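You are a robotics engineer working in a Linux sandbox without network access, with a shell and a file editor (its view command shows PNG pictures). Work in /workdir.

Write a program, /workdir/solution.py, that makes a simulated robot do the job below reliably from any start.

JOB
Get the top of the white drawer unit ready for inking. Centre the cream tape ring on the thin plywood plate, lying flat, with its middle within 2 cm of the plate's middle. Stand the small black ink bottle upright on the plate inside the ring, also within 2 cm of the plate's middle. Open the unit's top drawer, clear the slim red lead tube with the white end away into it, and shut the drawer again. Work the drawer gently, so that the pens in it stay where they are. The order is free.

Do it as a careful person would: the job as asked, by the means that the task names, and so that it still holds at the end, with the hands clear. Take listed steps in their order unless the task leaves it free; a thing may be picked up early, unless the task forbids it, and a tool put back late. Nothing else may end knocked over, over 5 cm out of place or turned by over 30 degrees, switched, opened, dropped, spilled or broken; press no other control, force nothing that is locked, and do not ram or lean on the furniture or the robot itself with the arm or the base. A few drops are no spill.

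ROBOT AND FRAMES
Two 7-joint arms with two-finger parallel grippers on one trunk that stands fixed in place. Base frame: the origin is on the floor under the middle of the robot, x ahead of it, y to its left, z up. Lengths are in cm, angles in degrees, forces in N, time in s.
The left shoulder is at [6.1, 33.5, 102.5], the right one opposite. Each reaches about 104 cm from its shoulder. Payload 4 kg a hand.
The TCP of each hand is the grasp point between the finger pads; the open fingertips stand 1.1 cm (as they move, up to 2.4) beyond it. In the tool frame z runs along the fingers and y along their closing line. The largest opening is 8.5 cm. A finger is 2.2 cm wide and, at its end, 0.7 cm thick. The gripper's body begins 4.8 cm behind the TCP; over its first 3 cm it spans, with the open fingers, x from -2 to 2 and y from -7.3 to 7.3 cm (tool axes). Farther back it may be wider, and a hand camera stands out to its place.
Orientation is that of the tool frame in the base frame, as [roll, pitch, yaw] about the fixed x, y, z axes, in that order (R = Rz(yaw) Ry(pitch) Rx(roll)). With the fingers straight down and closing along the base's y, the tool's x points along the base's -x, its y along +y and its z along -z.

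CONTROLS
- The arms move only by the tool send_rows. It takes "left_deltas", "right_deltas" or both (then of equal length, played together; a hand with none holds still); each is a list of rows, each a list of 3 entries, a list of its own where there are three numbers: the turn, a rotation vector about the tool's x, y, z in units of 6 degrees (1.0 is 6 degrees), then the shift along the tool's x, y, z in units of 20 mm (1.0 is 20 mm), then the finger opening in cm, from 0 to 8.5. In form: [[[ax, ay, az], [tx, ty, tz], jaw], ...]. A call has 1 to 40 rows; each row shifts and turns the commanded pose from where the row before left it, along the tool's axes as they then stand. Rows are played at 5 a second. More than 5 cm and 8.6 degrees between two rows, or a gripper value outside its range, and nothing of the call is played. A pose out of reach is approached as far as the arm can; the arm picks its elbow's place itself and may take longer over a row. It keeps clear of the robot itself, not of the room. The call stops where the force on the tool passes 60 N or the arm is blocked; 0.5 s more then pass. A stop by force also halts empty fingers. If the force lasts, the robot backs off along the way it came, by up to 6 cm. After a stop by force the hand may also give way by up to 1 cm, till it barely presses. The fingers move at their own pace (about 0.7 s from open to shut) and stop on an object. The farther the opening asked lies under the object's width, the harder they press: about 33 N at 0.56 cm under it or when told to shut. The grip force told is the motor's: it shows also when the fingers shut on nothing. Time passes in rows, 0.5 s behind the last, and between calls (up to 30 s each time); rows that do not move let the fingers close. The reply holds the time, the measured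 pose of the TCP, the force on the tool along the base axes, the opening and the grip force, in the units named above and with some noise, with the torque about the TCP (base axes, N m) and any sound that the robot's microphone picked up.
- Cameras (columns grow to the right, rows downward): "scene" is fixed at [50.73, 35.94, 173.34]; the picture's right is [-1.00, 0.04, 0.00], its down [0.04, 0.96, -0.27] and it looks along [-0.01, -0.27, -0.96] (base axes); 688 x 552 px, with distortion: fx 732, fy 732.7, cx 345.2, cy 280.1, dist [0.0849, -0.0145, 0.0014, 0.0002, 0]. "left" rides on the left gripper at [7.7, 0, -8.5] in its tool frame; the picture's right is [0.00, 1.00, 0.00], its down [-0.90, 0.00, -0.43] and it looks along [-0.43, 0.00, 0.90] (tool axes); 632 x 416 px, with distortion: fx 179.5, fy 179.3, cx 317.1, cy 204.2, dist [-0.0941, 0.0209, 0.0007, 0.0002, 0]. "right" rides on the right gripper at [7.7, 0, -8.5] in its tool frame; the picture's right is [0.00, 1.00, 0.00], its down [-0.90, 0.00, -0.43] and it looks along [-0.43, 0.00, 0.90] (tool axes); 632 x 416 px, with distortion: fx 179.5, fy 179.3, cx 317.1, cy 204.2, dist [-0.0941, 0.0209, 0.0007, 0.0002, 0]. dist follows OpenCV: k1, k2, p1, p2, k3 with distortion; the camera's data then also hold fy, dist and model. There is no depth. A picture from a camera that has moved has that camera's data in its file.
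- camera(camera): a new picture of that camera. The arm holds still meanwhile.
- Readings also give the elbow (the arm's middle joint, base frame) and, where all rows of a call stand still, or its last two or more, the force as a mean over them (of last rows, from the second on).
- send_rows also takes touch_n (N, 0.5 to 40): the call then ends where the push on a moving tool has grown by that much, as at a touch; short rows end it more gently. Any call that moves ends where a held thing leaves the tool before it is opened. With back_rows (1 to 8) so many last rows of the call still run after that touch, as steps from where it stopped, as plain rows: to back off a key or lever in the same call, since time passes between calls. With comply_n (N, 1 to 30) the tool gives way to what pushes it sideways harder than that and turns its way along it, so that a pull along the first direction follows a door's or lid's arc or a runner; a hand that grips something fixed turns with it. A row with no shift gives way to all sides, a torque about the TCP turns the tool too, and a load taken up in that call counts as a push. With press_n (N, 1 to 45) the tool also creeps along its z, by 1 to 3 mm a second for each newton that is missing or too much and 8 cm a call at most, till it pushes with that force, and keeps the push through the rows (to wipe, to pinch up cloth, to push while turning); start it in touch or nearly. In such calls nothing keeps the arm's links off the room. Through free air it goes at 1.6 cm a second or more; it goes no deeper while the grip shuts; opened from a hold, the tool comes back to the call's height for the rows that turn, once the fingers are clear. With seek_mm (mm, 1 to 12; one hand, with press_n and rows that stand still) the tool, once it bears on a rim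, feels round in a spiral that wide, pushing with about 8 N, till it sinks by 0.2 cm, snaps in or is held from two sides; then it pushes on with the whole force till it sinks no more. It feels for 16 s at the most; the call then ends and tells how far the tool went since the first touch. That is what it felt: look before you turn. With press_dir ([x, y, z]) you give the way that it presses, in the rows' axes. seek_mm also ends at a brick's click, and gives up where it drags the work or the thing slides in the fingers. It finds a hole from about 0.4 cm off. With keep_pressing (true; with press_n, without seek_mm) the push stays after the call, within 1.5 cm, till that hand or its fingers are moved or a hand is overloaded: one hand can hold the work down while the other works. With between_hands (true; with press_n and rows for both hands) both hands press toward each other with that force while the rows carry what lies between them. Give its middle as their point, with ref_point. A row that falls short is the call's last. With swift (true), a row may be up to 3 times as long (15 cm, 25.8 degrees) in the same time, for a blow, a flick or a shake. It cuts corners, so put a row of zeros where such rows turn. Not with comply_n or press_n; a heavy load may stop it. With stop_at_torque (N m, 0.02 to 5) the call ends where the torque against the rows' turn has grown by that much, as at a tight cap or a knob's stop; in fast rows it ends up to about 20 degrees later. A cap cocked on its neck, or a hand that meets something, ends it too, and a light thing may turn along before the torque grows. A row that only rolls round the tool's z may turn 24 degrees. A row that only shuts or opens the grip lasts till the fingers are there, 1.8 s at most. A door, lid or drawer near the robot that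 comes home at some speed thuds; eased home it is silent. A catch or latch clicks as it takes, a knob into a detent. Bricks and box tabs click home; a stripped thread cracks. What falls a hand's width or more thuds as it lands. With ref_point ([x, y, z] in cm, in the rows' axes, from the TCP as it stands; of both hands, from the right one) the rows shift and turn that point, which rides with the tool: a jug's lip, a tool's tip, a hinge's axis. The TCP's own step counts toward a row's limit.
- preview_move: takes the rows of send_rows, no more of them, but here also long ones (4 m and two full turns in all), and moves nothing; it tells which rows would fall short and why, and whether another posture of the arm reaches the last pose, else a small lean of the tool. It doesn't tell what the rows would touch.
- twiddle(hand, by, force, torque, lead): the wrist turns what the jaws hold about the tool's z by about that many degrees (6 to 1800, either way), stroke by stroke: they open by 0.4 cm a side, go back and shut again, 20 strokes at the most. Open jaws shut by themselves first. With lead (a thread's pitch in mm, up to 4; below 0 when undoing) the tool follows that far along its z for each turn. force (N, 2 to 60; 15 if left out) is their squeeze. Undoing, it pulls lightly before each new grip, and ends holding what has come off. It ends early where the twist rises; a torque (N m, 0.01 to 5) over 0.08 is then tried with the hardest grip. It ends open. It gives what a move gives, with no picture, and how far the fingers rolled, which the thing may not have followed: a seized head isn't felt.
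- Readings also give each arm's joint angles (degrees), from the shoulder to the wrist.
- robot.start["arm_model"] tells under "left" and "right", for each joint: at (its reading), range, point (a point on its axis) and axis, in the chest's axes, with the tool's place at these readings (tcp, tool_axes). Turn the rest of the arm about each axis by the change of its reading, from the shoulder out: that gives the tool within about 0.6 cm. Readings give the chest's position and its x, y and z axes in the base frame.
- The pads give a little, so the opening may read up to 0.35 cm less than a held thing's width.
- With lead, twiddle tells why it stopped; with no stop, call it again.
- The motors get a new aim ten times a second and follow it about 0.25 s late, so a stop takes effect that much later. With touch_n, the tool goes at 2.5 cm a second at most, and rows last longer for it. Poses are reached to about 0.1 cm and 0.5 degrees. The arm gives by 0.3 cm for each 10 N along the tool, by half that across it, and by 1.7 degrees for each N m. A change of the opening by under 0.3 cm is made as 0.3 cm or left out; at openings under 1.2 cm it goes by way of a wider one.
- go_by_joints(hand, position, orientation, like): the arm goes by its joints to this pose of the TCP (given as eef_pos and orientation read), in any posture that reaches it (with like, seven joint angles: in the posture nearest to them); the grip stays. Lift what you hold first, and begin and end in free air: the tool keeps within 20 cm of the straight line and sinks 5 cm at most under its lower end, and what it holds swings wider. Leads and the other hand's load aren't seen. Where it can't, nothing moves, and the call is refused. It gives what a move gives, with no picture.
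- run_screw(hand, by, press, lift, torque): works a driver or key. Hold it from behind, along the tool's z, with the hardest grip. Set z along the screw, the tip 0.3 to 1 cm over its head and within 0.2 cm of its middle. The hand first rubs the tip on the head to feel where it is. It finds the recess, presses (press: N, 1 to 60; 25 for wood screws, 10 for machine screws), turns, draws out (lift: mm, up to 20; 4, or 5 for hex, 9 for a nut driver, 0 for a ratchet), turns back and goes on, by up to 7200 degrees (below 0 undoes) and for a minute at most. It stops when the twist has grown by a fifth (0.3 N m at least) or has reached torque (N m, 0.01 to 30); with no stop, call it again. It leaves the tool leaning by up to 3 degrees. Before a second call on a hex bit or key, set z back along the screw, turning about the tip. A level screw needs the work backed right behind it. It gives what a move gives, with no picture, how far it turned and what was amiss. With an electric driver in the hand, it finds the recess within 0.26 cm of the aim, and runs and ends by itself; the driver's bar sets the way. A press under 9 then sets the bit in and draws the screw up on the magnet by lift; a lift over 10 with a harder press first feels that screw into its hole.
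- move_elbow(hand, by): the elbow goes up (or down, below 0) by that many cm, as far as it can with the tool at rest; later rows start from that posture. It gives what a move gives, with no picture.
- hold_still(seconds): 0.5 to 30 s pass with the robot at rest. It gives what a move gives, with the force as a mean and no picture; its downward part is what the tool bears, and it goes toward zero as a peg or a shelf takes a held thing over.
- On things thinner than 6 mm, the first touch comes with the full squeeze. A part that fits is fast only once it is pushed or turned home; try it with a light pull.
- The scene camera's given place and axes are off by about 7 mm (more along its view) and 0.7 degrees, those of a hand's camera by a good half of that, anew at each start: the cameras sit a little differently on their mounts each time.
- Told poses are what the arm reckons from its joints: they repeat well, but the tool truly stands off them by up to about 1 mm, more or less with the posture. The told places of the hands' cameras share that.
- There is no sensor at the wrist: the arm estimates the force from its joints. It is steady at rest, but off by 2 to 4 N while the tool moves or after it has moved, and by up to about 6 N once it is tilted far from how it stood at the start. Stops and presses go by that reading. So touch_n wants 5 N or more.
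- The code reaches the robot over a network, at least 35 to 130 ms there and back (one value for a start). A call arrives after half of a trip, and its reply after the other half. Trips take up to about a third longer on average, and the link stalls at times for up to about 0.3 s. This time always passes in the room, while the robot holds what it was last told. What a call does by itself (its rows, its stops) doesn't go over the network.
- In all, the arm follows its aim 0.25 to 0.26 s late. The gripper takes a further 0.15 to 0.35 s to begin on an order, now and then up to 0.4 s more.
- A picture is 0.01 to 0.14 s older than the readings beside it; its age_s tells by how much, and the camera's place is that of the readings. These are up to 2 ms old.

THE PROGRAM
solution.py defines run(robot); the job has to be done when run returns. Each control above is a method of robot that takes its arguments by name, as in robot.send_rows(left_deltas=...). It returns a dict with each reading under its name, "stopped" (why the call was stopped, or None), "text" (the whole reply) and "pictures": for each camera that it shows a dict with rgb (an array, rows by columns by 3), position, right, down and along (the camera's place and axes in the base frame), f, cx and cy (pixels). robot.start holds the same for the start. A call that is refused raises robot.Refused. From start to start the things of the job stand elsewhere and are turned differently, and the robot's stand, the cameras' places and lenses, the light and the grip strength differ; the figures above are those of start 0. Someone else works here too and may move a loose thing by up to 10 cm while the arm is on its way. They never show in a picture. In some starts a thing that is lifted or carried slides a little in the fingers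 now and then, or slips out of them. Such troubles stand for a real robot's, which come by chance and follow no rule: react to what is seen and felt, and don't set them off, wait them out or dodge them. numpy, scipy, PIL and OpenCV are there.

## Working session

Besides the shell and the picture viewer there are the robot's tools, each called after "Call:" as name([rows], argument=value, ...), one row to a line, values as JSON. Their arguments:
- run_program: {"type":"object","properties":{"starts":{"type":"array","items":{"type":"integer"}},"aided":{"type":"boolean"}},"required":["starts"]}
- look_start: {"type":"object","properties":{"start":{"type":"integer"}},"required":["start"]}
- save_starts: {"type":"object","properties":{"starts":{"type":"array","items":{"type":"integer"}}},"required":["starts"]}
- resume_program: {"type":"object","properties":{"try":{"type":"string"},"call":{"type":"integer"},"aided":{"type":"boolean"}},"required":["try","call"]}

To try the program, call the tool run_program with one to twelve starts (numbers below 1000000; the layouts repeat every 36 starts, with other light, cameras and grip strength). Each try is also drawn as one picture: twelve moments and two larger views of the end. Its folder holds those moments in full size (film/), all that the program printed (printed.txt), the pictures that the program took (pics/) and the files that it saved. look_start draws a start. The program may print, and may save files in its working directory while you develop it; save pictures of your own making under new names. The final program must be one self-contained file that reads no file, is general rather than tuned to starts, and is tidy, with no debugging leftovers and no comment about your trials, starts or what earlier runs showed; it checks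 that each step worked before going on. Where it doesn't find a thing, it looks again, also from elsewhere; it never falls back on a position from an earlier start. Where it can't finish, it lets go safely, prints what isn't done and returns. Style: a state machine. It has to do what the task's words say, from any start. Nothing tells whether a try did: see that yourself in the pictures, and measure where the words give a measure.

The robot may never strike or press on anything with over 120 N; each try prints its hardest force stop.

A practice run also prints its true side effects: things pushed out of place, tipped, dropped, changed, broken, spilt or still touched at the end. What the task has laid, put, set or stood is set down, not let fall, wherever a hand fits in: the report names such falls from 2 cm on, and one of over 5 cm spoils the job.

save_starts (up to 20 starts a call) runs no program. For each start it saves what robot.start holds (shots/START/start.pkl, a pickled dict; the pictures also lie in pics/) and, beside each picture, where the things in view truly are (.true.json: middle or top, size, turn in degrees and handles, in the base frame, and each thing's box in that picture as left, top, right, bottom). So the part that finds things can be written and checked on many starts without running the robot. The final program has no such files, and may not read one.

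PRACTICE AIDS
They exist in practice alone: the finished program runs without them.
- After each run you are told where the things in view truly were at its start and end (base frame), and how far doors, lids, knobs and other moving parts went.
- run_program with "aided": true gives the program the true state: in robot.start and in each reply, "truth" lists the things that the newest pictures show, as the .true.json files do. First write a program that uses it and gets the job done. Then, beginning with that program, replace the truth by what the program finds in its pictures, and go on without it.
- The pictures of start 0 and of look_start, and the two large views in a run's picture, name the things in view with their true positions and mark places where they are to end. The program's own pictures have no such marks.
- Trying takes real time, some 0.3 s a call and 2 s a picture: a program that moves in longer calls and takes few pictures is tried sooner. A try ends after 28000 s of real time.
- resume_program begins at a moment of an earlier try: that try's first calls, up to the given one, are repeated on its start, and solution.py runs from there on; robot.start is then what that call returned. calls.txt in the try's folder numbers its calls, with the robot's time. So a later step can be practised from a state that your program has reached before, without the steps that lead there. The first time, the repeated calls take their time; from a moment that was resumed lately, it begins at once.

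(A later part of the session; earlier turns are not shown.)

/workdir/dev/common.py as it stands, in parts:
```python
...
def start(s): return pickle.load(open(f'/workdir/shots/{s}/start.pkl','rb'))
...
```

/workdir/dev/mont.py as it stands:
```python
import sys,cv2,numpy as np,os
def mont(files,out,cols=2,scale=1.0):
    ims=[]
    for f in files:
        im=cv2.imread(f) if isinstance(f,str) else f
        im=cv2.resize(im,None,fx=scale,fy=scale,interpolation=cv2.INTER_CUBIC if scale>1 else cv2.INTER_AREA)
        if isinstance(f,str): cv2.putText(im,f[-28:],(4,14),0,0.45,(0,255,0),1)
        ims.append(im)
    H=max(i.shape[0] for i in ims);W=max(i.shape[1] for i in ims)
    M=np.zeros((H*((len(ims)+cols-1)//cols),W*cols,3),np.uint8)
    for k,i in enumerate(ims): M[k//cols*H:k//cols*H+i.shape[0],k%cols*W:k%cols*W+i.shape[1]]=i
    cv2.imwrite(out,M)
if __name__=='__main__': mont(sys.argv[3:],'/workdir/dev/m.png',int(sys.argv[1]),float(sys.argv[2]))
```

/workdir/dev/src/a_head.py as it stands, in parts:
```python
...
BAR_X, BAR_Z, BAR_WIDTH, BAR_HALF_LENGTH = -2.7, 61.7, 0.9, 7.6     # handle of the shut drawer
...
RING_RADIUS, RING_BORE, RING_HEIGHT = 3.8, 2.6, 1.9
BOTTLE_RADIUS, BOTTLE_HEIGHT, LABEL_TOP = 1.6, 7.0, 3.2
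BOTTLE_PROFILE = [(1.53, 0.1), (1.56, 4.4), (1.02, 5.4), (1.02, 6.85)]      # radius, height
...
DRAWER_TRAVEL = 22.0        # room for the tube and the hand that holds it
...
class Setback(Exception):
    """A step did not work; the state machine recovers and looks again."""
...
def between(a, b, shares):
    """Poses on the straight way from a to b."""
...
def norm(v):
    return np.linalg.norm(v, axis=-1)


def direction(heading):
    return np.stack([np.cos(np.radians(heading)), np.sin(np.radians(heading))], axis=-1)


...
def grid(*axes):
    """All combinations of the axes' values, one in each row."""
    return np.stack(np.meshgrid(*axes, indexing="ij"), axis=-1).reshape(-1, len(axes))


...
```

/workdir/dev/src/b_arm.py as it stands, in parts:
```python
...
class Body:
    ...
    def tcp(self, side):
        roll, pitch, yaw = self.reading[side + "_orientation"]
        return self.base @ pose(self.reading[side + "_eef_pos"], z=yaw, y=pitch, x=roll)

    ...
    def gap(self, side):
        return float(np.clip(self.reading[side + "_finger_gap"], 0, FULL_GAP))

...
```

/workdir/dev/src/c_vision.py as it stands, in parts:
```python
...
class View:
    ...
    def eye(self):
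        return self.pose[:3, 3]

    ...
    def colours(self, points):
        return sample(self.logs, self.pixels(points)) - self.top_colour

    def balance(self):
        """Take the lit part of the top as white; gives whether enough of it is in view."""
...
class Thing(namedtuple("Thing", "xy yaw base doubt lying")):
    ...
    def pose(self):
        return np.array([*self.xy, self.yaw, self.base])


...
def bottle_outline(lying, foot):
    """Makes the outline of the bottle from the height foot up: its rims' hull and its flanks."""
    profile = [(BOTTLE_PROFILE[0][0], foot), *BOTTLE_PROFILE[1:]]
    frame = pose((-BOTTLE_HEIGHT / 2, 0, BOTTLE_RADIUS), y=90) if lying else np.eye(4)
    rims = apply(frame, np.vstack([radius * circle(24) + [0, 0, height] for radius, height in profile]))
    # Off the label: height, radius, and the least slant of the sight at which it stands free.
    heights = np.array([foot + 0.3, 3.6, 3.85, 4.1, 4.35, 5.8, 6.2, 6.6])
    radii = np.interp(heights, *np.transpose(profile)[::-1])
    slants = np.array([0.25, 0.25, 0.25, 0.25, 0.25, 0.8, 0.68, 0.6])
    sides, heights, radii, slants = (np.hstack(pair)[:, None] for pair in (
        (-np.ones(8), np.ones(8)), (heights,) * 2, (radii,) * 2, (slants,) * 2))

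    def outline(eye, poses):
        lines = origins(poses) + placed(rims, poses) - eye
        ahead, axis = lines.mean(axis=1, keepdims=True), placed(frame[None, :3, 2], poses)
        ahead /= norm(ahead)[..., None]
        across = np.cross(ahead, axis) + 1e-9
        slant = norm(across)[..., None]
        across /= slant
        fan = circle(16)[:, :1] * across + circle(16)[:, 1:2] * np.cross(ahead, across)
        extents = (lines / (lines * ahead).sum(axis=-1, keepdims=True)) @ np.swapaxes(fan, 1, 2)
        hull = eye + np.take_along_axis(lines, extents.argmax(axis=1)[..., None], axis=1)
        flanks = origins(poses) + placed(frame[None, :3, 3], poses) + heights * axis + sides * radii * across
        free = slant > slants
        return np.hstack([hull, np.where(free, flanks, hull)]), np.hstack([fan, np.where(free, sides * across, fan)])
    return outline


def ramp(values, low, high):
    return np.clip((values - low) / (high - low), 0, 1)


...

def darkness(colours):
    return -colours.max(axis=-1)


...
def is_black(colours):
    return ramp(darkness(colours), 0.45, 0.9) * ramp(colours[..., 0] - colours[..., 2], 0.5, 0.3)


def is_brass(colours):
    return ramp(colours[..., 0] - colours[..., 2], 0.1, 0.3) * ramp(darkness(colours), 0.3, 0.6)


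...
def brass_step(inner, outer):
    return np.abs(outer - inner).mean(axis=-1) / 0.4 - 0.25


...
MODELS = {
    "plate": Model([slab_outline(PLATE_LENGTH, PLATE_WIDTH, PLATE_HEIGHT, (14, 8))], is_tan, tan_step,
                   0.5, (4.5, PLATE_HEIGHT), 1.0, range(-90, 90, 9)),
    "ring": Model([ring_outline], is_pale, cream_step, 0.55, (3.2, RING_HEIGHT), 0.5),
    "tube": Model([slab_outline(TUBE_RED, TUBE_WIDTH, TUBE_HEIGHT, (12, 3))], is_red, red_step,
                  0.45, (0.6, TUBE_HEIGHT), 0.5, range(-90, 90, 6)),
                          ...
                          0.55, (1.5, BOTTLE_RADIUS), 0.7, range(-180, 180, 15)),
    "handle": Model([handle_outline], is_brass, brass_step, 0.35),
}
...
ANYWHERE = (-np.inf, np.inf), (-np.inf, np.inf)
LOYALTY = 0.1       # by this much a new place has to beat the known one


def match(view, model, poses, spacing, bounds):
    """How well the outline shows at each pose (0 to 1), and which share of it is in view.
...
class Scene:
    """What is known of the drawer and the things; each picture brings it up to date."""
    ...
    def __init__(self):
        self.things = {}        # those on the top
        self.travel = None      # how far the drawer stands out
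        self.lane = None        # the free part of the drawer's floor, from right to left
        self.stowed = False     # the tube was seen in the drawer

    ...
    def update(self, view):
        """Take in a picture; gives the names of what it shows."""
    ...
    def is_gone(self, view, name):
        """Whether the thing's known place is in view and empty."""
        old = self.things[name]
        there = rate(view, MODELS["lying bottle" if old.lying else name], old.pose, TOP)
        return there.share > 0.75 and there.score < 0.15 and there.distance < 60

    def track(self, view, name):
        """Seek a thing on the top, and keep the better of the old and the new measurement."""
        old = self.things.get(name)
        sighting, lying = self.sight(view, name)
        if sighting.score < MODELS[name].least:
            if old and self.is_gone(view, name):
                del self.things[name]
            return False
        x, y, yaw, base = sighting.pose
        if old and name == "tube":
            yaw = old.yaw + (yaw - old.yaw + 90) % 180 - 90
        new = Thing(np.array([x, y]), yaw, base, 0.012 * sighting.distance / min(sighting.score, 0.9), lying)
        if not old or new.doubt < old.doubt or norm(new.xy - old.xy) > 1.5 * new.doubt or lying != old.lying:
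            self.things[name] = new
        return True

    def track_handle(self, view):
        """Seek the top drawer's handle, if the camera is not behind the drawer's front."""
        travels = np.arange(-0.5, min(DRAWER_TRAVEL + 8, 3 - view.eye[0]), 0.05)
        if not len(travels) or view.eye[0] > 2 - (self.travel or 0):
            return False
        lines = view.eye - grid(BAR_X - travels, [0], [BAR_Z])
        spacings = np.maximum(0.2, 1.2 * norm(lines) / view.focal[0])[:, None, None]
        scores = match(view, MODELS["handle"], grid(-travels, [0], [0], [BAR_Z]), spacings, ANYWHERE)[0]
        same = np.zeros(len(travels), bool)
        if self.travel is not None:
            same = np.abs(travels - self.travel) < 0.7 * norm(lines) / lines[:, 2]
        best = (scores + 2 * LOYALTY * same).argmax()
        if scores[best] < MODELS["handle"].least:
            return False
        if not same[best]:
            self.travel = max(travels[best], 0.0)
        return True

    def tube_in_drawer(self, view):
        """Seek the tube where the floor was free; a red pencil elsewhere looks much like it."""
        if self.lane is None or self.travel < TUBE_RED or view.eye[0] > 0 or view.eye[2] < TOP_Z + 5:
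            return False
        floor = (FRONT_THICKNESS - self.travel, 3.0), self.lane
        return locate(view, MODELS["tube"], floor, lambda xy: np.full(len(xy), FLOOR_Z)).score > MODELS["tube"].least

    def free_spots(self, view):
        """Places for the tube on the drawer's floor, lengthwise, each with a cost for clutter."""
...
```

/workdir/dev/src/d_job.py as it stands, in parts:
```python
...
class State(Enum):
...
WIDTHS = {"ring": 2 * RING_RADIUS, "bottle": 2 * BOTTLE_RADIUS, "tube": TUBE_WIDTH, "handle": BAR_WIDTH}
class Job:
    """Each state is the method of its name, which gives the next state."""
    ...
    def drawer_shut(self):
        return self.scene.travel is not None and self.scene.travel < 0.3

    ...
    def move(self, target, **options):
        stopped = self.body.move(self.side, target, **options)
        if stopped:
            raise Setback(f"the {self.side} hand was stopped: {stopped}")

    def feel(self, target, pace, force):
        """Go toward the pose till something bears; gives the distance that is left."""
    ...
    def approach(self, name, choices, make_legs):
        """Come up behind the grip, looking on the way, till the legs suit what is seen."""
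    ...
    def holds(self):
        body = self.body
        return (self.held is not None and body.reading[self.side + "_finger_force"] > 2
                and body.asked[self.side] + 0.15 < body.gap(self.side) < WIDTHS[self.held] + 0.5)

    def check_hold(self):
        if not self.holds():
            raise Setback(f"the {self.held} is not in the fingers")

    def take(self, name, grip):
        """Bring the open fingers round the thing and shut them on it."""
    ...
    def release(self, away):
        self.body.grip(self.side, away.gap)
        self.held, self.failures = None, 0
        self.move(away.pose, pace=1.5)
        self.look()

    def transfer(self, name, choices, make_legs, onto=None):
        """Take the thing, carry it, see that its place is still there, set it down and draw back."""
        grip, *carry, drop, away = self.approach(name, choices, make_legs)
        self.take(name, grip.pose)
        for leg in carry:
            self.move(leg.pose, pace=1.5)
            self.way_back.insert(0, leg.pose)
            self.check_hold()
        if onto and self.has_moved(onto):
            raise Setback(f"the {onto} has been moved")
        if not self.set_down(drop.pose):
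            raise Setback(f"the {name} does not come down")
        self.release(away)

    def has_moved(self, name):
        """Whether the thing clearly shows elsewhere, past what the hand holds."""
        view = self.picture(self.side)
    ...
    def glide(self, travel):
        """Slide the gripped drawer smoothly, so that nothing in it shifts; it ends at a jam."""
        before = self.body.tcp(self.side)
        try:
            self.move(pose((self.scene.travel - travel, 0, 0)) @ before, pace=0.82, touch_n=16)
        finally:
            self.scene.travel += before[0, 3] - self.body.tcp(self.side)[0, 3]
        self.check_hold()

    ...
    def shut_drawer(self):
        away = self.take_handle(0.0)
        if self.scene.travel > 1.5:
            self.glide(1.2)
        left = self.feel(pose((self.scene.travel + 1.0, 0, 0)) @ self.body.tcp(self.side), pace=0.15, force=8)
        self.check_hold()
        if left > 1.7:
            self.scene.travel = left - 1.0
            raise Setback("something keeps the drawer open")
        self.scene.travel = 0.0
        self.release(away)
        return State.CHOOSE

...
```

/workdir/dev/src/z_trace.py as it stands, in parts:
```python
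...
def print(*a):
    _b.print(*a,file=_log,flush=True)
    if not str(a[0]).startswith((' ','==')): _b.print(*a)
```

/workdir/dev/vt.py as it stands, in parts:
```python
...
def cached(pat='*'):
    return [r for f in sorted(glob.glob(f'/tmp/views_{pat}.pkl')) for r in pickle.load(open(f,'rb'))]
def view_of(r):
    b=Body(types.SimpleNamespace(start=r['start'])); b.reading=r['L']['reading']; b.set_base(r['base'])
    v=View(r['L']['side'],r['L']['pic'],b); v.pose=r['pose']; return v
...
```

```bash
cd /workdir/dev; sed -i 's/LABEL_TOP = 1.6, 7.0, 3.2/LABEL_TOP = 1.6, 7.0, 3.6/' src/a_head.py; sed -i 's/\[foot + 0.3, 3.6, 3.85, 4.1, 4.35, 5.8/[foot + 0.3, 3.8, 4.0, 4.2, 4.4, 5.8/' src/c_vision.py; cat > th.py <<'E'
from vt import *
RR=cached()
warm=lambda c:c[...,0]-c[...,2]
def brass(a,b): return lambda c: ramp(warm(c),a,b)*ramp(darkness(c),0.3,0.6)
dark=lambda i,o:(o-i).mean(axis=-1)/0.4
mx=lambda i,o:np.maximum((o-i).mean(axis=-1)/0.4,warm(i-o)/0.4)
ab=lambda i,o:np.abs(o-i).mean(axis=-1)/0.5
H=MODELS['handle']
V={'old':H._replace(colour=brass(.1,.3),step=dark),'mx.1':H._replace(colour=brass(.1,.3),step=mx),'mx.25':H._replace(colour=brass(.25,.5),step=mx),'mx.35':H._replace(colour=brass(.35,.65),step=mx),'ab.25':H._replace(colour=brass(.25,.5),step=ab)}
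def one(i):
    r=RR[i]; v=view_of(r); tr=r['T']['travel']
    if v.eye[0]>-tr+1 or r['held']: return []
    if not v.balance(): v.top_colour=np.full(3,np.nanpercentile(v.white,92))
    T=np.arange(-0.5,min(30,3-v.eye[0]),0.05); poses=np.c_[-T,0*T,0*T,0*T+BAR_Z]
    d=norm(v.eye-[-tr-2.7,0,BAR_Z]); out=[]
    lines = v.eye - grid(BAR_X - T, [0], [BAR_Z]); sp = np.maximum(0.2, 1.2 * norm(lines) / v.focal[0])[:, None, None]
    for n,m in V.items():
        sc,sh=match(v,m,poses,sp,ANYWHERE)
        k=sc.argmax(); far=np.where(abs(T-tr)>1.2,sc,-1); near=np.where(abs(T-tr)<=1.2,sc,-1); kn=near.argmax()
        out.append(dict(id=r['id'],n=n,d=d,e=T[kn]-tr,sc=sc[kn],sh=sh[kn],far=T[far.argmax()]-tr,fsc=far.max(),z=v.eye[2]))
    return out
if __name__=='__main__':
    from multiprocessing import Pool
    R=sum(Pool(2).map(one,range(len(RR))),[])
    for lo,hi,nm in ((0,25,'near'),(25,32,'drawer'),(32,99,'front')):
      for n in V:
        A=[x for x in R if x['n']==n and lo<x['d']<hi and x['sh']>0.65]; E=np.array([[x['e'],x['sc'],x['fsc']] for x in A])
        print(nm,n,len(A),'err mean %.2f sd %.2f max %.2f'%(E[:,0].mean(),E[:,0].std(),abs(E[:,0]).max()),'score',np.percentile(E[:,1],(0,10,50)).round(2),'margin',np.percentile(E[:,1]-E[:,2],(0,10,50)).round(2),
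          [(x['id'],round(float(x['e']),2)) for x in sorted(A,key=lambda x:-abs(x['e']))[:2]],[(x['id'],round(float(x['far']),1)) for x in sorted(A,key=lambda x:x['sc']-x['fsc'])[:2]])
E
python th.py
```

```text
near old 223 err mean -0.22 sd 0.36 max 1.20 score [0.18 0.34 0.48] margin [-0.16 -0.03  0.13] [('41/42', 1.2), ('13/4', -1.17)] [('31/3', 3.9), ('22/3', 3.6)]
near mx.1 223 err mean -0.24 sd 0.34 max 1.20 score [0.18 0.35 0.48] margin [-0.16 -0.04  0.12] [('41/42', 1.2), ('13/4', -1.17)] [('22/3', 3.6), ('31/3', 3.9)]
near mx.25 223 err mean -0.24 sd 0.33 max 1.20 score [0.18 0.34 0.46] margin [-0.11  0.06  0.21] [('41/42', 1.2), ('13/4', -1.17)] [('31/3', 3.9), ('22/3', 3.6)]
near mx.35 223 err mean -0.18 sd 0.34 max 1.20 score [0.18 0.3  0.39] margin [-0.07  0.04  0.18] [('41/42', 1.2), ('22/4', -0.93)] [('42/5', -17.3), ('31/3', 9.5)]
near ab.25 223 err mean -0.25 sd 0.30 max 1.20 score [0.18 0.34 0.47] margin [-0.11  0.05  0.2 ] [('41/42', 1.2), ('48/18', 1.05)] [('22/3', 3.6), ('31/3', 3.9)]
drawer old 28 err mean -0.06 sd 0.07 max 0.23 score [0.25 0.44 0.68] margin [0.04 0.22 0.44] [('37/5', -0.23), ('37/9', -0.18)] [('56/5', -2.1), ('55/5', -2.6)]
drawer mx.1 28 err mean -0.08 sd 0.13 max 0.66 score [0.31 0.5  0.7 ] margin [0.07 0.27 0.43] [('53/5', -0.66), ('37/5', -0.23)] [('56/5', -2.1), ('53/5', -1.2)]
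drawer mx.25 28 err mean -0.05 sd 0.07 max 0.23 score [0.31 0.46 0.67] margin [0.09 0.26 0.42] [('37/5', -0.23), ('37/9', -0.18)] [('56/5', -2.1), ('53/5', -1.2)]
drawer mx.35 28 err mean -0.05 sd 0.07 max 0.23 score [0.27 0.41 0.63] margin [0.07 0.2  0.42] [('37/5', -0.23), ('37/9', -0.18)] [('56/5', -2.0), ('55/5', -2.5)]
drawer ab.25 28 err mean -0.05 sd 0.07 max 0.23 score [0.36 0.5  0.68] margin [0.21 0.28 0.41] [('37/5', -0.23), ('37/9', -0.18)] [('56/5', -2.0), ('55/5', -2.6)]
front old 117 err mean -0.01 sd 0.40 max 1.10 score [-0.01  0.07  0.43] margin [-0.39 -0.34  0.04] [('37/1', -1.1), ('41/1', -1.1)] [('56/27', 3.5), ('41/56', 3.4)]
front mx.1 117 err mean -0.02 sd 0.24 max 1.10 score [0.44 0.51 0.71] margin [0.03 0.11 0.31] [('56/1', -1.1), ('43/26', 0.65)] [('66/21', 3.0), ('60/46', 3.5)]
front mx.25 117 err mean 0.03 sd 0.29 max 1.00 score [0.17 0.29 0.48] margin [-0.14 -0.02  0.14] [('41/1', -1.0), ('10/16', 0.8)] [('56/1', 3.2), ('47/1', 5.8)]
front mx.35 117 err mean 0.06 sd 0.39 max 1.20 score [0.03 0.09 0.27] margin [-0.2  -0.15 -0.01] [('56/1', 1.2), ('41/1', -1.0)] [('56/1', 6.6), ('42/20', 5.7)]
front ab.25 117 err mean 0.04 sd 0.20 max 0.65 score [0.17 0.31 0.52] margin [-0.14  0.01  0.17] [('43/26', 0.65), ('10/16', 0.6)] [('56/1', 3.2), ('60/1', 3.0)]
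```

```bash
cd /workdir/dev; python - <<'E'
p='src/c_vision.py'; s=open(p).read()
s=s.replace('''    return np.abs(outer - inner).mean(axis=-1) / 0.4 - 0.25''','''    return np.maximum((outer - inner).mean(axis=-1), warmth(inner - outer)) / 0.4''')
s=s.replace('''def darkness(colours):''','''def warmth(colours):
    return colours[..., 0] - colours[..., 2]


def darkness(colours):''')
s=s.replace("ramp(colours[..., 0] - colours[..., 2], 0.5, 0.3)","ramp(warmth(colours), 0.5, 0.3)").replace("ramp(colours[..., 0] - colours[..., 2], 0.1, 0.3)","ramp(warmth(colours), 0.1, 0.3)")
s=s.replace('''LOYALTY = 0.1       # by this much a new place has to beat the known one
''','''TRAVELS = np.arange(-0.5, DRAWER_TRAVEL + 8, 0.05)
LOYALTY = 0.1       # by this much a new place has to beat the known one
SURE = 0.75         # with this score it counts even where the known place is out of sight
''')
s=s.replace('''        self.lane = None ''','''        self.votes = 0 * TRAVELS    # what speaks for each travel, from all pictures so far
        self.lane = None ''')
s=s.replace('''        if not old or new.doubt < old.doubt or norm(new.xy - old.xy) > 1.5 * new.doubt or lying != old.lying:
            self.things[name] = new
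        return True
''','''        shift = norm(new.xy - old.xy) if old else np.inf
        if old and shift > 2 * max(new.doubt, old.doubt) and sighting.score < SURE and not self.is_gone(view, name):
            return False
        if shift > 1.5 * new.doubt or new.doubt < old.doubt or lying != old.lying:
            self.things[name] = new
        return True
''')
a=s.index('    def track_handle'); b=s.index('    def tube_in_drawer')
s=s[:a]+'''    def track_handle(self, view):
        """Seek the top drawer's handle; a lower one may mimic it, but not alike from all sides."""
        if view.eye[0] > 2 - (self.travel or 0):
            return False
        spacings = np.maximum(0.2, 1.2 * norm(view.eye - grid(BAR_X - TRAVELS, [0], [BAR_Z])) / view.focal[0])
        scores = match(view, MODELS["handle"], grid(-TRAVELS, [0], [0], [BAR_Z]), spacings[:, None, None], ANYWHERE)[0]
        self.votes = self.votes + scores * (TRAVELS < 3 - view.eye[0])
        best = self.votes.argmax()
        if scores[best] < MODELS["handle"].least:
            return False
        self.travel = max(TRAVELS[best], 0.0)
        return True

    def reckon(self, travel):
        """Take the drawer's travel from the hand that has moved it."""
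        self.travel = travel
        self.votes = np.maximum(1 - np.abs(TRAVELS - travel) / 1.5, 0)

'''+s[b:]
s=s.replace('is_brass, brass_step, 0.35)','is_brass, brass_step, 0.3)')
open(p,'w').write(s)
p='src/d_job.py'; s=open(p).read()
s=s.replace("self.scene.travel += before[0, 3] - self.body.tcp(self.side)[0, 3]","self.scene.reckon(self.scene.travel + before[0, 3] - self.body.tcp(self.side)[0, 3])")
s=s.replace('''        if left > 1.7:
            self.scene.travel = left - 1.0
            raise Setback("something keeps the drawer open")
        self.scene.travel = 0.0
''','''        self.scene.reckon(left - 1.0 if left > 1.7 else 0.0)
        if not self.drawer_shut():
            raise Setback("something keeps the drawer open")
''')
s=s.replace("self.scene.travel < 0.3","self.scene.travel < 0.45").replace("pace=0.15, force=8","pace=0.08, force=8")
s=s.replace('''                and body.asked[self.side] + 0.15 < body.gap(self.side) < WIDTHS[self.held] + 0.5)''','''                and 0.4 < body.gap(self.side) < WIDTHS[self.held] + 0.5)''')
open(p,'w').write(s)
E
cat > replay.py <<'E'
"""replay recorded looks through Scene; print only the bad ones"""
from vt import *
def one(f):
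    RR=pickle.load(open(f,'rb')); S=Scene(); out=[]; whites={}; prev=None; E=[]
    for r in RR:
        T=r['T']; L=r['L']
        if r['held']: continue
        v=view_of(r)
        if v.balance(): whites[v.camera]=v.top_colour
        v.top_colour=whites.get(v.camera,np.full(3,np.nanpercentile(v.white,92)))
        if 'things' in L:
            for n in list(S.things):
                if n not in L['things'] and n in prev['L']['things']: del S.things[n]
        if prev is not None and abs(T['travel']-prev['T']['travel'])>2 and S.travel is not None:
            S.reckon(0.0 if T['travel']<1 else S.travel+T['travel']-prev['T']['travel'])
        if S.travel and S.travel>15 and 25<norm(v.eye-[-24,0,62])<33 and v.eye[0]<-20 and S.lane is None: S.free_spots(v)
        t0=time.process_time(); seen=S.update(v); prev=r; bad=[]
        for n,t in S.things.items():
            if n in T:
                d=t.xy-T[n][:2]
                if n=='tube': d=np.array([(abs(d@direction(T[n][2]))-0.65)/2,d@direction(T[n][2]+90)])
                if n in seen and norm(d)>0.5 or t.lying!=(n=='bottle' and T[n][4]>45) or (n=='tube' and T[n][3]<69): bad.append('%s e%.2f%s'%(n,norm(d),' L'*t.lying))
        if S.travel is None or 'handle' in seen and abs(S.travel-T['travel'])>0.44: bad.append('travel %s/%.1f'%(S.travel and round(S.travel,2),T['travel']))
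        if v.eye[0]<-T['travel']-5 and v.eye[2]<80 and 'handle' not in seen: bad.append('no handle')
        if 'tube' in T and T['tube'][3]>69 and S.stowed: bad.append('false stowed')
        for n in Scene.NAMES:
            if n in T and n not in S.things and T[n][3]>69.9 and v.eye[2]>78: bad.append('no '+n)
        if bad: out.append(r['id'].split('/')[1]+':'+','.join(bad))
    return RR[0]['id'].split('/')[0],'stowed' if S.stowed else 'NOT',' '.join(out)
if __name__=='__main__':
    from multiprocessing import Pool
    for x in Pool(2).imap(one,sorted(glob.glob('/tmp/views_%s.pkl'%sys.argv[1]))): print(*x,flush=True)
E
time python replay.py '0*'
```

```text
0 NOT 7:tube e13.43 8:tube e13.43 9:tube e7.36 10:tube e7.36 11:tube e7.36 12:tube e7.36 13:tube e7.36
3 NOT 6:plate e0.58,ring e0.79 7:tube e19.38 8:tube e19.38,travel 21.5/22.0 9:tube e16.54 10:tube e16.55 11:bottle e0.57,tube e16.55 12:tube e16.56 13:tube e16.56
1 NOT 8:tube e12.12 9:tube e12.12 10:tube e7.64 11:tube e7.66 13:tube e7.66
10 NOT 8:tube e13.33 9:tube e13.33 10:tube e9.43 11:tube e9.41 12:tube e9.40
13 NOT 8:tube e14.86 9:tube e14.86 10:tube e10.66 11:tube e10.66 13:tube e10.66 16:no bottle
14 NOT 8:tube e12.30 9:tube e12.30 10:tube e2.50
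16 NOT 8:tube e12.85 10:travel 21.4/22.0
17 NOT 8:tube e18.72 9:tube e18.72 10:tube e16.61 11:tube e16.62 12:tube e16.62
2 NOT 8:tube e20.00 9:tube e20.00 10:tube e16.14 11:tube e16.13 12:tube e16.13
22 NOT 8:tube e22.64 9:tube e22.64 10:tube e19.79 11:tube e19.78 13:tube e19.74
27 NOT 8:tube e15.42
29 NOT 8:tube e20.10 9:tube e20.10 10:tube e17.71 11:tube e17.71 13:tube e17.70 14:tube e17.70 16:tube e17.70
31 NOT 7:no tube 9:bottle e0.52 14:no bottle 15:no bottle 18:tube e16.12 19:tube e16.12 20:tube e13.59
4 NOT 8:tube e20.77 9:tube e20.77 10:tube e18.47 11:tube e18.47 13:tube e18.47 14:tube e18.46 16:tube e18.47
37 stowed 3:travel 0.0/0.6 4:travel 21.2/21.8 5:travel 21.1/21.8 20:no bottle 29:no bottle
41 stowed 
42 stowed 
43 stowed 
45 stowed 
47 stowed 13:bottle e0.69 15:bottle e0.69 19:bottle e0.52 20:bottle e0.52 24:bottle e0.52 28:bottle e0.52 32:bottle e0.52 36:bottle e0.52
48 stowed 
53 stowed 
55 stowed 
56 stowed 1:travel 0.0/0.6 18:no bottle
60 stowed 
66 stowed 
real	3m11.160s
user	5m58.932s
sys	0m6.946s
```

```bash
cd /workdir/dev; python - <<'E'
p='src/d_job.py'; s=open(p).read()
a=s.index("        left = self.feel(pose((self.scene.travel + 1.0"); b=s.index("        self.release(away)\n        return State.CHOOSE\n\n    def stow_tube")
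s=s[:a]+'''        left = self.feel(pose((self.scene.travel + 2.0, 0, 0)) @ self.body.tcp(self.side), pace=0.08, force=8)
        self.check_hold()
        self.scene.reckon(0.0 if 0.45 < left < 2.9 else abs(left - 2.0))
        if not self.drawer_shut():
            raise Setback("the drawer does not come home where it should")
'''+s[b:]
open(p,'w').write(s)
E
cat > src/z_tip.py <<'E'

# ---- development test: let the bottle go over the ring's wall, once ----
def _tip():
    ot=Job.transfer; done=[]
    def transfer(self,name,choices,make_legs,onto=None):
        if name!='bottle' or done: return ot(self,name,choices,make_legs,onto)
        done.append(1)
        grip,up,over,drop,away=self.approach(name,choices,make_legs)
        self.take(name,grip.pose); self.move(up.pose,pace=1.5)
        rng=np.random.default_rng(int(abs(self.robot.start['right_eef_pos'][0])*100))
        d=rng.choice([1.9,2.3,4.1,4.4,4.4]); print('  tip at',d)
        L=norm(up.pose[:3,3]-over.pose[:3,3])
        self.move(between(up.pose,over.pose,np.array([1-d/L]))[0],pace=1.5)
        self.body.grip(self.side,8.5); self.robot.hold_still(seconds=2); self.held=None
        raise Setback('test: let go')
    Job.transfer=transfer
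    oc=Job.choose
    def choose(self):
        self.tries[State.STOW_TUBE]=9; self.tries[State.SHUT_DRAWER]=9
        return oc(self)
    Job.choose=choose
_tip()
E
sed -i 's|^aided).*|tip) cat a_head.py b_arm.py c_vision.py d_job.py z_trace.py z_dump.py z_tip.py > /workdir/solution.py;;|' build.sh; ./build.sh tip
```

```text
(no output)
```

Call:
run_program(starts=[0,1,5,9,12,20], aided=true)

```text
start 0: the program ran to its end; ended at 189 s after 99 calls; force stops 0; side effects: none; picture: runs/011_start0/film.png
truly, at the start (base frame, cm): drafting tape middle [69.1, 25.6, 71.3], turned -45.0 degrees; plywood blank middle [67.2, 27.6, 70.2], turned 45.0 degrees; ink bottle middle [68.6, 5.0, 73.3], turned -45.0 degrees; white unit top drawer middle [66.0, 19.3, 61.0], slid to 0.6 (shut 0.0, open 38.0); lead tube middle [59.8, 13.9, 70.4], turned -113.0 degrees; ink bottle cap middle [68.6, 5.0, 76.2], turned -45.0 degrees; folded drafting arm protractor head middle [79.0, -17.8, 76.6], turned to -0.0 degrees (shut -45.0, open 45.0); brochure middle [39.8, 54.6, 71.2], turned -45.0 degrees; folded drafting arm middle [92.6, -3.5, 75.3], turned -58.0 degrees
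truly, at the end (base frame, cm): drafting tape middle [67.2, 27.6, 71.3], turned -43.0 degrees; plywood blank middle [67.2, 27.6, 70.2], turned 45.0 degrees; ink bottle middle [67.3, 25.4, 75.6], turned -36.0 degrees; white unit top drawer middle [66.0, 19.3, 61.0], slid to 0.6 (shut 0.0, open 38.0); lead tube middle [59.8, 13.9, 70.4], turned -113.0 degrees; ink bottle cap middle [67.3, 25.4, 78.5], turned -36.0 degrees; folded drafting arm protractor head middle [79.0, -17.8, 76.6], turned to -0.0 degrees (shut -45.0, open 45.0); spring clip jaw middle [51.5, 8.6, 48.4], turned to -0.0 degrees (shut 0.0, open 24.0); spring clip jaw middle [56.6, 3.2, 48.4], turned to -0.0 degrees (shut 0.0, open 24.0); spring clip jaw middle [45.7, 14.1, 48.4], turned to -0.0 degrees (shut 0.0, open 24.0); folded drafting arm middle [92.6, -3.5, 75.3], turned -58.0 degrees
truly, parts that move: white unit top drawer slides from 0 (shut) to 380 (open) mm: 6 at the start, 6 to 6 on the way, 6 at the end; folded drafting arm protractor head turns from -45 (shut) to 45 (open) degrees: -0 at the start, -0 to -0 on the way, -0 at the end; spring clip jaw turns from 0 (shut) to 24 (open) degrees: -0 at the start, -0 to -0 on the way, -0 at the end; spring clip jaw turns from 0 (shut) to 24 (open) degrees: -0 at the start, -0 to -0 on the way, -0 at the end; white unit second drawer slides from 0 (shut) to 380 (open) mm: 30 at the start, 30 to 30 on the way, 30 at the end; spring clip jaw turns from 0 (shut) to 24 (open) degrees: -0 at the start, -0 to -0 on the way, -0 at the end; spring clip jaw turns from 0 (shut) to 24 (open) degrees: -0 at the start, -0 to -0 on the way, -0 at the end; white unit third drawer slides from 0 (shut) to 380 (open) mm: 0 at the start, 0 to 0 on the way, 0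 at the end
STAND_BOTTLE: test: let go
STAND_BOTTLE: the bottle is not seen from close by
STAND_BOTTLE: the bottle is not seen where it was
STAND_BOTTLE: the bottle is not seen where it was
STAND_BOTTLE: the bottle is not seen from close by
STAND_BOTTLE: the bottle is not seen where it was
Not done: the ink bottle does not stand in the ring; the lead tube was not seen in the drawer; the drawer is not shut.

start 1: the program ran to its end; ended at 91 s after 51 calls; force stops 0; side effects: none; picture: runs/011_start1/film.png
truly, at the start (base frame, cm): drafting tape middle [30.8, 77.0, 71.3], turned 0.0 degrees; plywood blank middle [28.0, 77.0, 70.2], turned 90.0 degrees; ink bottle middle [45.0, 62.0, 73.3], turned 0.0 degrees; white unit top drawer middle [33.0, 70.3, 61.0], slid to 0.6 (shut 0.0, open 38.0); lead tube middle [32.7, 57.6, 70.4], turned -18.0 degrees; ink bottle cap middle [45.0, 62.0, 76.2], turned 0.0 degrees; brochure middle [-10.4, 76.8, 71.2], turned 0.0 degrees
truly, at the end (base frame, cm): drafting tape middle [25.9, 77.6, 71.3], turned -9.0 degrees; plywood blank middle [25.9, 77.6, 70.2], turned 81.0 degrees; ink bottle middle [25.9, 77.5, 73.7], turned 11.0 degrees; white unit top drawer middle [33.0, 70.3, 61.0], slid to 0.6 (shut 0.0, open 38.0); lead tube middle [32.7, 57.6, 70.4], turned -18.0 degrees; ink bottle cap middle [25.9, 77.5, 76.6], turned 11.0 degrees; white unit second drawer middle [33.0, 68.1, 49.9], slid to 3.0 (shut 0.0, open 38.0); brochure middle [-10.4, 76.8, 71.2], turned 0.0 degrees; spring clip jaw middle [30.3, 52.4, 48.4], turned to -0.0 degrees (shut 0.0, open 24.0); spring clip jaw middle [37.8, 52.3, 48.4], turned to -0.0 degrees (shut 0.0, open 24.0); folded drafting arm middle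 [68.0, 72.9, 75.3], turned -13.0 degrees; folded drafting arm protractor head middle [68.5, 53.2, 76.6], turned to -0.0 degrees (shut -45.0, open 45.0); spring clip jaw middle [22.4, 52.3, 48.4], turned to -0.0 degrees (shut 0.0, open 24.0)
truly, parts that move: white unit top drawer slides from 0 (shut) to 380 (open) mm: 6 at the start, 6 to 6 on the way, 6 at the end; folded drafting arm protractor head turns from -45 (shut) to 45 (open) degrees: -0 at the start, -0 to -0 on the way, -0 at the end; white unit second drawer slides from 0 (shut) to 380 (open) mm: 30 at the start, 30 to 30 on the way, 30 at the end; spring clip jaw turns from 0 (shut) to 24 (open) degrees: -0 at the start, -0 to -0 on the way, -0 at the end; spring clip jaw turns from 0 (shut) to 24 (open) degrees: -0 at the start, -0 to -0 on the way, -0 at the end; spring clip jaw turns from 0 (shut) to 24 (open) degrees: -0 at the start, -0 to -0 on the way, -0 at the end; white unit third drawer slides from 0 (shut) to 380 (open) mm: 0 at the start, 0 to 0 on the way, 0 at the end
STAND_BOTTLE: test: let go
Not done: the lead tube was not seen in the drawer; the drawer is not shut.

start 5: the program ran to its end; ended at 110 s after 60 calls; force stops 0; side effects: none; picture: runs/011_start5/film.png
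truly, at the start (base frame, cm): drafting tape middle [92.0, -0.8, 71.3], turned -90.0 degrees; plywood blank middle [92.0, 2.0, 70.2], turned 0.0 degrees; ink bottle middle [77.0, -15.0, 73.3], turned -90.0 degrees; white unit top drawer middle [85.3, -3.0, 61.0], slid to 0.6 (shut 0.0, open 38.0); lead tube middle [75.7, 7.5, 70.4], turned -167.0 degrees; folded drafting arm protractor head middle [68.2, -38.5, 76.6], turned to -0.0 degrees (shut -45.0, open 45.0); ink bottle cap middle [77.0, -15.0, 76.2], turned -90.0 degrees; brochure middle [91.7, 40.4, 71.2], turned -90.0 degrees
truly, at the end (base frame, cm): drafting tape middle [92.1, 1.9, 71.3], turned -89.0 degrees; plywood blank middle [92.0, 2.0, 70.2], turned 0.0 degrees; ink bottle middle [91.6, 1.8, 73.7], turned -85.0 degrees; white unit top drawer middle [85.3, -3.0, 61.0], slid to 0.6 (shut 0.0, open 38.0); lead tube middle [75.7, 7.5, 70.4], turned -167.0 degrees; ink bottle cap middle [91.6, 1.8, 76.6], turned -85.0 degrees; spring clip jaw middle [67.4, -0.3, 48.4], turned to -0.0 degrees (shut 0.0, open 24.0); spring clip jaw middle [67.3, -7.8, 48.4], turned to -0.0 degrees (shut 0.0, open 24.0); folded drafting arm protractor head middle [68.2, -38.5, 76.6], turned to -0.0 degrees (shut -45.0, open 45.0); spring clip jaw middle [67.3, 7.6, 48.4], turned to -0.0 degrees (shut 0.0, open 24.0); brochure middle [91.7, 40.4, 71.2], turned -90.0 degrees; white unit second drawer middle [83.1, -3.0, 49.9], slid to 3.0 (shut 0.0, open 38.0)
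truly, parts that move: white unit top drawer slides from 0 (shut) to 380 (open) mm: 6 at the start, 6 to 6 on the way, 6 at the end; folded drafting arm protractor head turns from -45 (shut) to 45 (open) degrees: -0 at the start, -0 to -0 on the way, -0 at the end; spring clip jaw turns from 0 (shut) to 24 (open) degrees: -0 at the start, -0 to -0 on the way, -0 at the end; spring clip jaw turns from 0 (shut) to 24 (open) degrees: -0 at the start, -0 to -0 on the way, -0 at the end; spring clip jaw turns from 0 (shut) to 24 (open) degrees: -0 at the start, -0 to -0 on the way, -0 at the end; white unit second drawer slides from 0 (shut) to 380 (open) mm: 30 at the start, 30 to 30 on the way, 30 at the end; white unit third drawer slides from 0 (shut) to 380 (open) mm: 0 at the start, 0 to 0 on the way, 0 at the end
STAND_BOTTLE: test: let go
Not done: the lead tube was not seen in the drawer; the drawer is not shut.

start 9: the program ran to its end; ended at 242 s after 126 calls; force stops 0; side effects: table ink tipped; picture: runs/011_start9/film.png
truly, at the start (base frame, cm): drafting tape middle [79.7, 22.1, 71.3], turned -45.0 degrees; plywood blank middle [77.8, 24.1, 70.2], turned 45.0 degrees; ink bottle middle [79.2, 1.4, 73.3], turned -45.0 degrees; white unit top drawer middle [76.6, 15.8, 61.0], slid to 0.6 (shut 0.0, open 38.0); lead tube middle [67.2, 12.5, 70.4], turned 26.0 degrees; brochure middle [50.4, 51.0, 71.2], turned -45.0 degrees; ink bottle cap middle [79.2, 1.4, 76.2], turned -45.0 degrees
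truly, at the end (base frame, cm): drafting tape middle [78.0, 24.4, 71.3], turned -68.0 degrees; plywood blank middle [77.8, 24.1, 70.2], turned 45.0 degrees; ink bottle middle [83.1, 6.7, 71.6], turned -50.0 degrees; white unit top drawer middle [76.6, 15.8, 61.0], slid to 0.6 (shut 0.0, open 38.0); lead tube middle [67.2, 12.5, 70.4], turned 26.0 degrees; folded drafting arm protractor head middle [89.6, -21.4, 76.6], turned to -0.0 degrees (shut -45.0, open 45.0); ink bottle cap middle [85.3, 8.6, 71.6], turned -50.0 degrees; spring clip jaw middle [67.2, -0.3, 48.4], turned to -0.0 degrees (shut 0.0, open 24.0); folded drafting arm middle [103.2, -7.1, 75.3], turned -58.0 degrees; spring clip jaw middle [62.1, 5.1, 48.4], turned to -0.0 degrees (shut 0.0, open 24.0); spring clip jaw middle [56.3, 10.6, 48.4], turned to -0.0 degrees (shut 0.0, open 24.0); brochure middle [50.4, 51.0, 71.2], turned -45.0 degrees
truly, parts that move: white unit top drawer slides from 0 (shut) to 380 (open) mm: 6 at the start, 6 to 6 on the way, 6 at the end; folded drafting arm protractor head turns from -45 (shut) to 45 (open) degrees: -0 at the start, -0 to -0 on the way, -0 at the end; spring clip jaw turns from 0 (shut) to 24 (open) degrees: -0 at the start, -0 to -0 on the way, -0 at the end; spring clip jaw turns from 0 (shut) to 24 (open) degrees: -0 at the start, -0 to -0 on the way, -0 at the end; spring clip jaw turns from 0 (shut) to 24 (open) degrees: -0 at the start, -0 to -0 on the way, -0 at the end; spring clip jaw turns from 0 (shut) to 24 (open) degrees: -0 at the start, -0 to -0 on the way, -0 at the end; white unit second drawer slides from 0 (shut) to 380 (open) mm: 30 at the start, 30 to 30 on the way, 30 at the end; white unit third drawer slides from 0 (shut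) to 380 (open) mm: 0 at the start, 0 to 0 on the way, 0 at the end
STAND_BOTTLE: test: let go
STAND_BOTTLE: the bottle does not come down
STAND_BOTTLE: the bottle does not come down
STAND_BOTTLE: no arm has a clear way to do it
STAND_BOTTLE: no arm has a clear way to do it
Not done: the ink bottle does not stand in the ring; the lead tube was not seen in the drawer; the drawer is not shut.

start 12: the program ran to its end; ended at 114 s after 56 calls; force stops 0; side effects: none; picture: runs/011_start12/film.png
truly, at the start (base frame, cm): drafting tape middle [76.2, 25.7, 71.3], turned -45.0 degrees; plywood blank middle [74.2, 27.6, 70.2], turned 45.0 degrees; ink bottle middle [75.7, 5.0, 73.3], turned -45.0 degrees; white unit top drawer middle [73.0, 19.3, 61.0], slid to 0.6 (shut 0.0, open 38.0); lead tube middle [55.4, 19.8, 70.4], turned 167.0 degrees; ink bottle cap middle [75.7, 5.0, 76.2], turned -45.0 degrees; folded drafting arm protractor head middle [86.1, -17.8, 76.6], turned to -0.0 degrees (shut -45.0, open 45.0)
truly, at the end (base frame, cm): drafting tape middle [74.4, 27.5, 71.3], turned -44.0 degrees; plywood blank middle [74.2, 27.6, 70.2], turned 45.0 degrees; ink bottle middle [74.5, 28.0, 73.7], turned -17.0 degrees; white unit top drawer middle [73.0, 19.3, 61.0], slid to 0.6 (shut 0.0, open 38.0); lead tube middle [55.4, 19.8, 70.4], turned 167.0 degrees; folded drafting arm protractor head middle [86.1, -17.8, 76.6], turned to -0.0 degrees (shut -45.0, open 45.0); spring clip jaw middle [63.7, 3.2, 48.4], turned to -0.0 degrees (shut 0.0, open 24.0); folded drafting arm middle [99.6, -3.5, 75.3], turned -58.0 degrees; spring clip jaw middle [58.5, 8.6, 48.4], turned to -0.0 degrees (shut 0.0, open 24.0); ink bottle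 cap middle [74.5, 28.0, 76.6], turned -17.0 degrees; spring clip jaw middle [52.8, 14.1, 48.4], turned to -0.0 degrees (shut 0.0, open 24.0)
truly, parts that move: white unit top drawer slides from 0 (shut) to 380 (open) mm: 6 at the start, 6 to 6 on the way, 6 at the end; folded drafting arm protractor head turns from -45 (shut) to 45 (open) degrees: -0 at the start, -0 to -0 on the way, -0 at the end; spring clip jaw turns from 0 (shut) to 24 (open) degrees: -0 at the start, -0 to -0 on the way, -0 at the end; spring clip jaw turns from 0 (shut) to 24 (open) degrees: -0 at the start, -0 to -0 on the way, -0 at the end; spring clip jaw turns from 0 (shut) to 24 (open) degrees: -0 at the start, -0 to -0 on the way, -0 at the end; white unit second drawer slides from 0 (shut) to 380 (open) mm: 30 at the start, 30 to 30 on the way, 30 at the end; white unit third drawer slides from 0 (shut) to 380 (open) mm: 0 at the start, 0 to 0 on the way, 0 at the end
STAND_BOTTLE: test: let go
Not done: the lead tube was not seen in the drawer; the drawer is not shut.

start 20: the program ran to its end; ended at 102 s after 58 calls; force stops 0; side effects: none; picture: runs/011_start20/film.png
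truly, at the start (base frame, cm): drafting tape middle [69.1, 25.6, 71.3], turned -45.0 degrees; plywood blank middle [67.2, 27.6, 70.2], turned 45.0 degrees; ink bottle middle [68.6, 4.9, 73.3], turned -45.0 degrees; white unit top drawer middle [66.0, 19.3, 61.0], slid to 0.6 (shut 0.0, open 38.0); lead tube middle [60.3, 7.0, 70.4], turned -38.0 degrees; ink bottle cap middle [68.6, 4.9, 76.2], turned -45.0 degrees; folded drafting arm protractor head middle [79.0, -17.9, 76.6], turned to -0.0 degrees (shut -45.0, open 45.0); brochure middle [39.8, 54.6, 71.2], turned -45.0 degrees; folded drafting arm middle [92.6, -3.6, 75.3], turned -58.0 degrees
truly, at the end (base frame, cm): drafting tape middle [67.0, 28.2, 71.3], turned -46.0 degrees; plywood blank middle [66.8, 28.1, 70.2], turned 42.0 degrees; ink bottle middle [67.0, 28.2, 73.7], turned -25.0 degrees; white unit top drawer middle [66.0, 19.3, 61.0], slid to 0.6 (shut 0.0, open 38.0); lead tube middle [60.3, 7.0, 70.4], turned -38.0 degrees; folded drafting arm protractor head middle [79.0, -17.9, 76.6], turned to -0.0 degrees (shut -45.0, open 45.0); spring clip jaw middle [56.6, 3.2, 48.4], turned to -0.0 degrees (shut 0.0, open 24.0); folded drafting arm middle [92.6, -3.6, 75.3], turned -58.0 degrees; spring clip jaw middle [51.5, 8.6, 48.4], turned to -0.0 degrees (shut 0.0, open 24.0); ink bottle cap middle [67.0, 28.2, 76.6], turned -25.0 degrees; brochure middle [39.8, 54.6, 71.2], turned -45.0 degrees; spring clip jaw middle [45.7, 14.1, 48.4], turned to -0.0 degrees (shut 0.0, open 24.0)
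truly, parts that move: white unit top drawer slides from 0 (shut) to 380 (open) mm: 6 at the start, 6 to 6 on the way, 6 at the end; folded drafting arm protractor head turns from -45 (shut) to 45 (open) degrees: -0 at the start, -0 to -0 on the way, -0 at the end; spring clip jaw turns from 0 (shut) to 24 (open) degrees: -0 at the start, -0 to -0 on the way, -0 at the end; spring clip jaw turns from 0 (shut) to 24 (open) degrees: -0 at the start, -0 to -0 on the way, -0 at the end; white unit second drawer slides from 0 (shut) to 380 (open) mm: 30 at the start, 30 to 30 on the way, 30 at the end; spring clip jaw turns from 0 (shut) to 24 (open) degrees: -0 at the start, -0 to -0 on the way, -0 at the end; white unit third drawer slides from 0 (shut) to 380 (open) mm: 0 at the start, 0 to 0 on the way, 0 at the end
STAND_BOTTLE: the right hand was stopped: stopped in row 15 (right hand): the held thing left the tool; the commanded pose is now the measured one
Not done: the lead tube was not seen in the drawer; the drawer is not shut.
```

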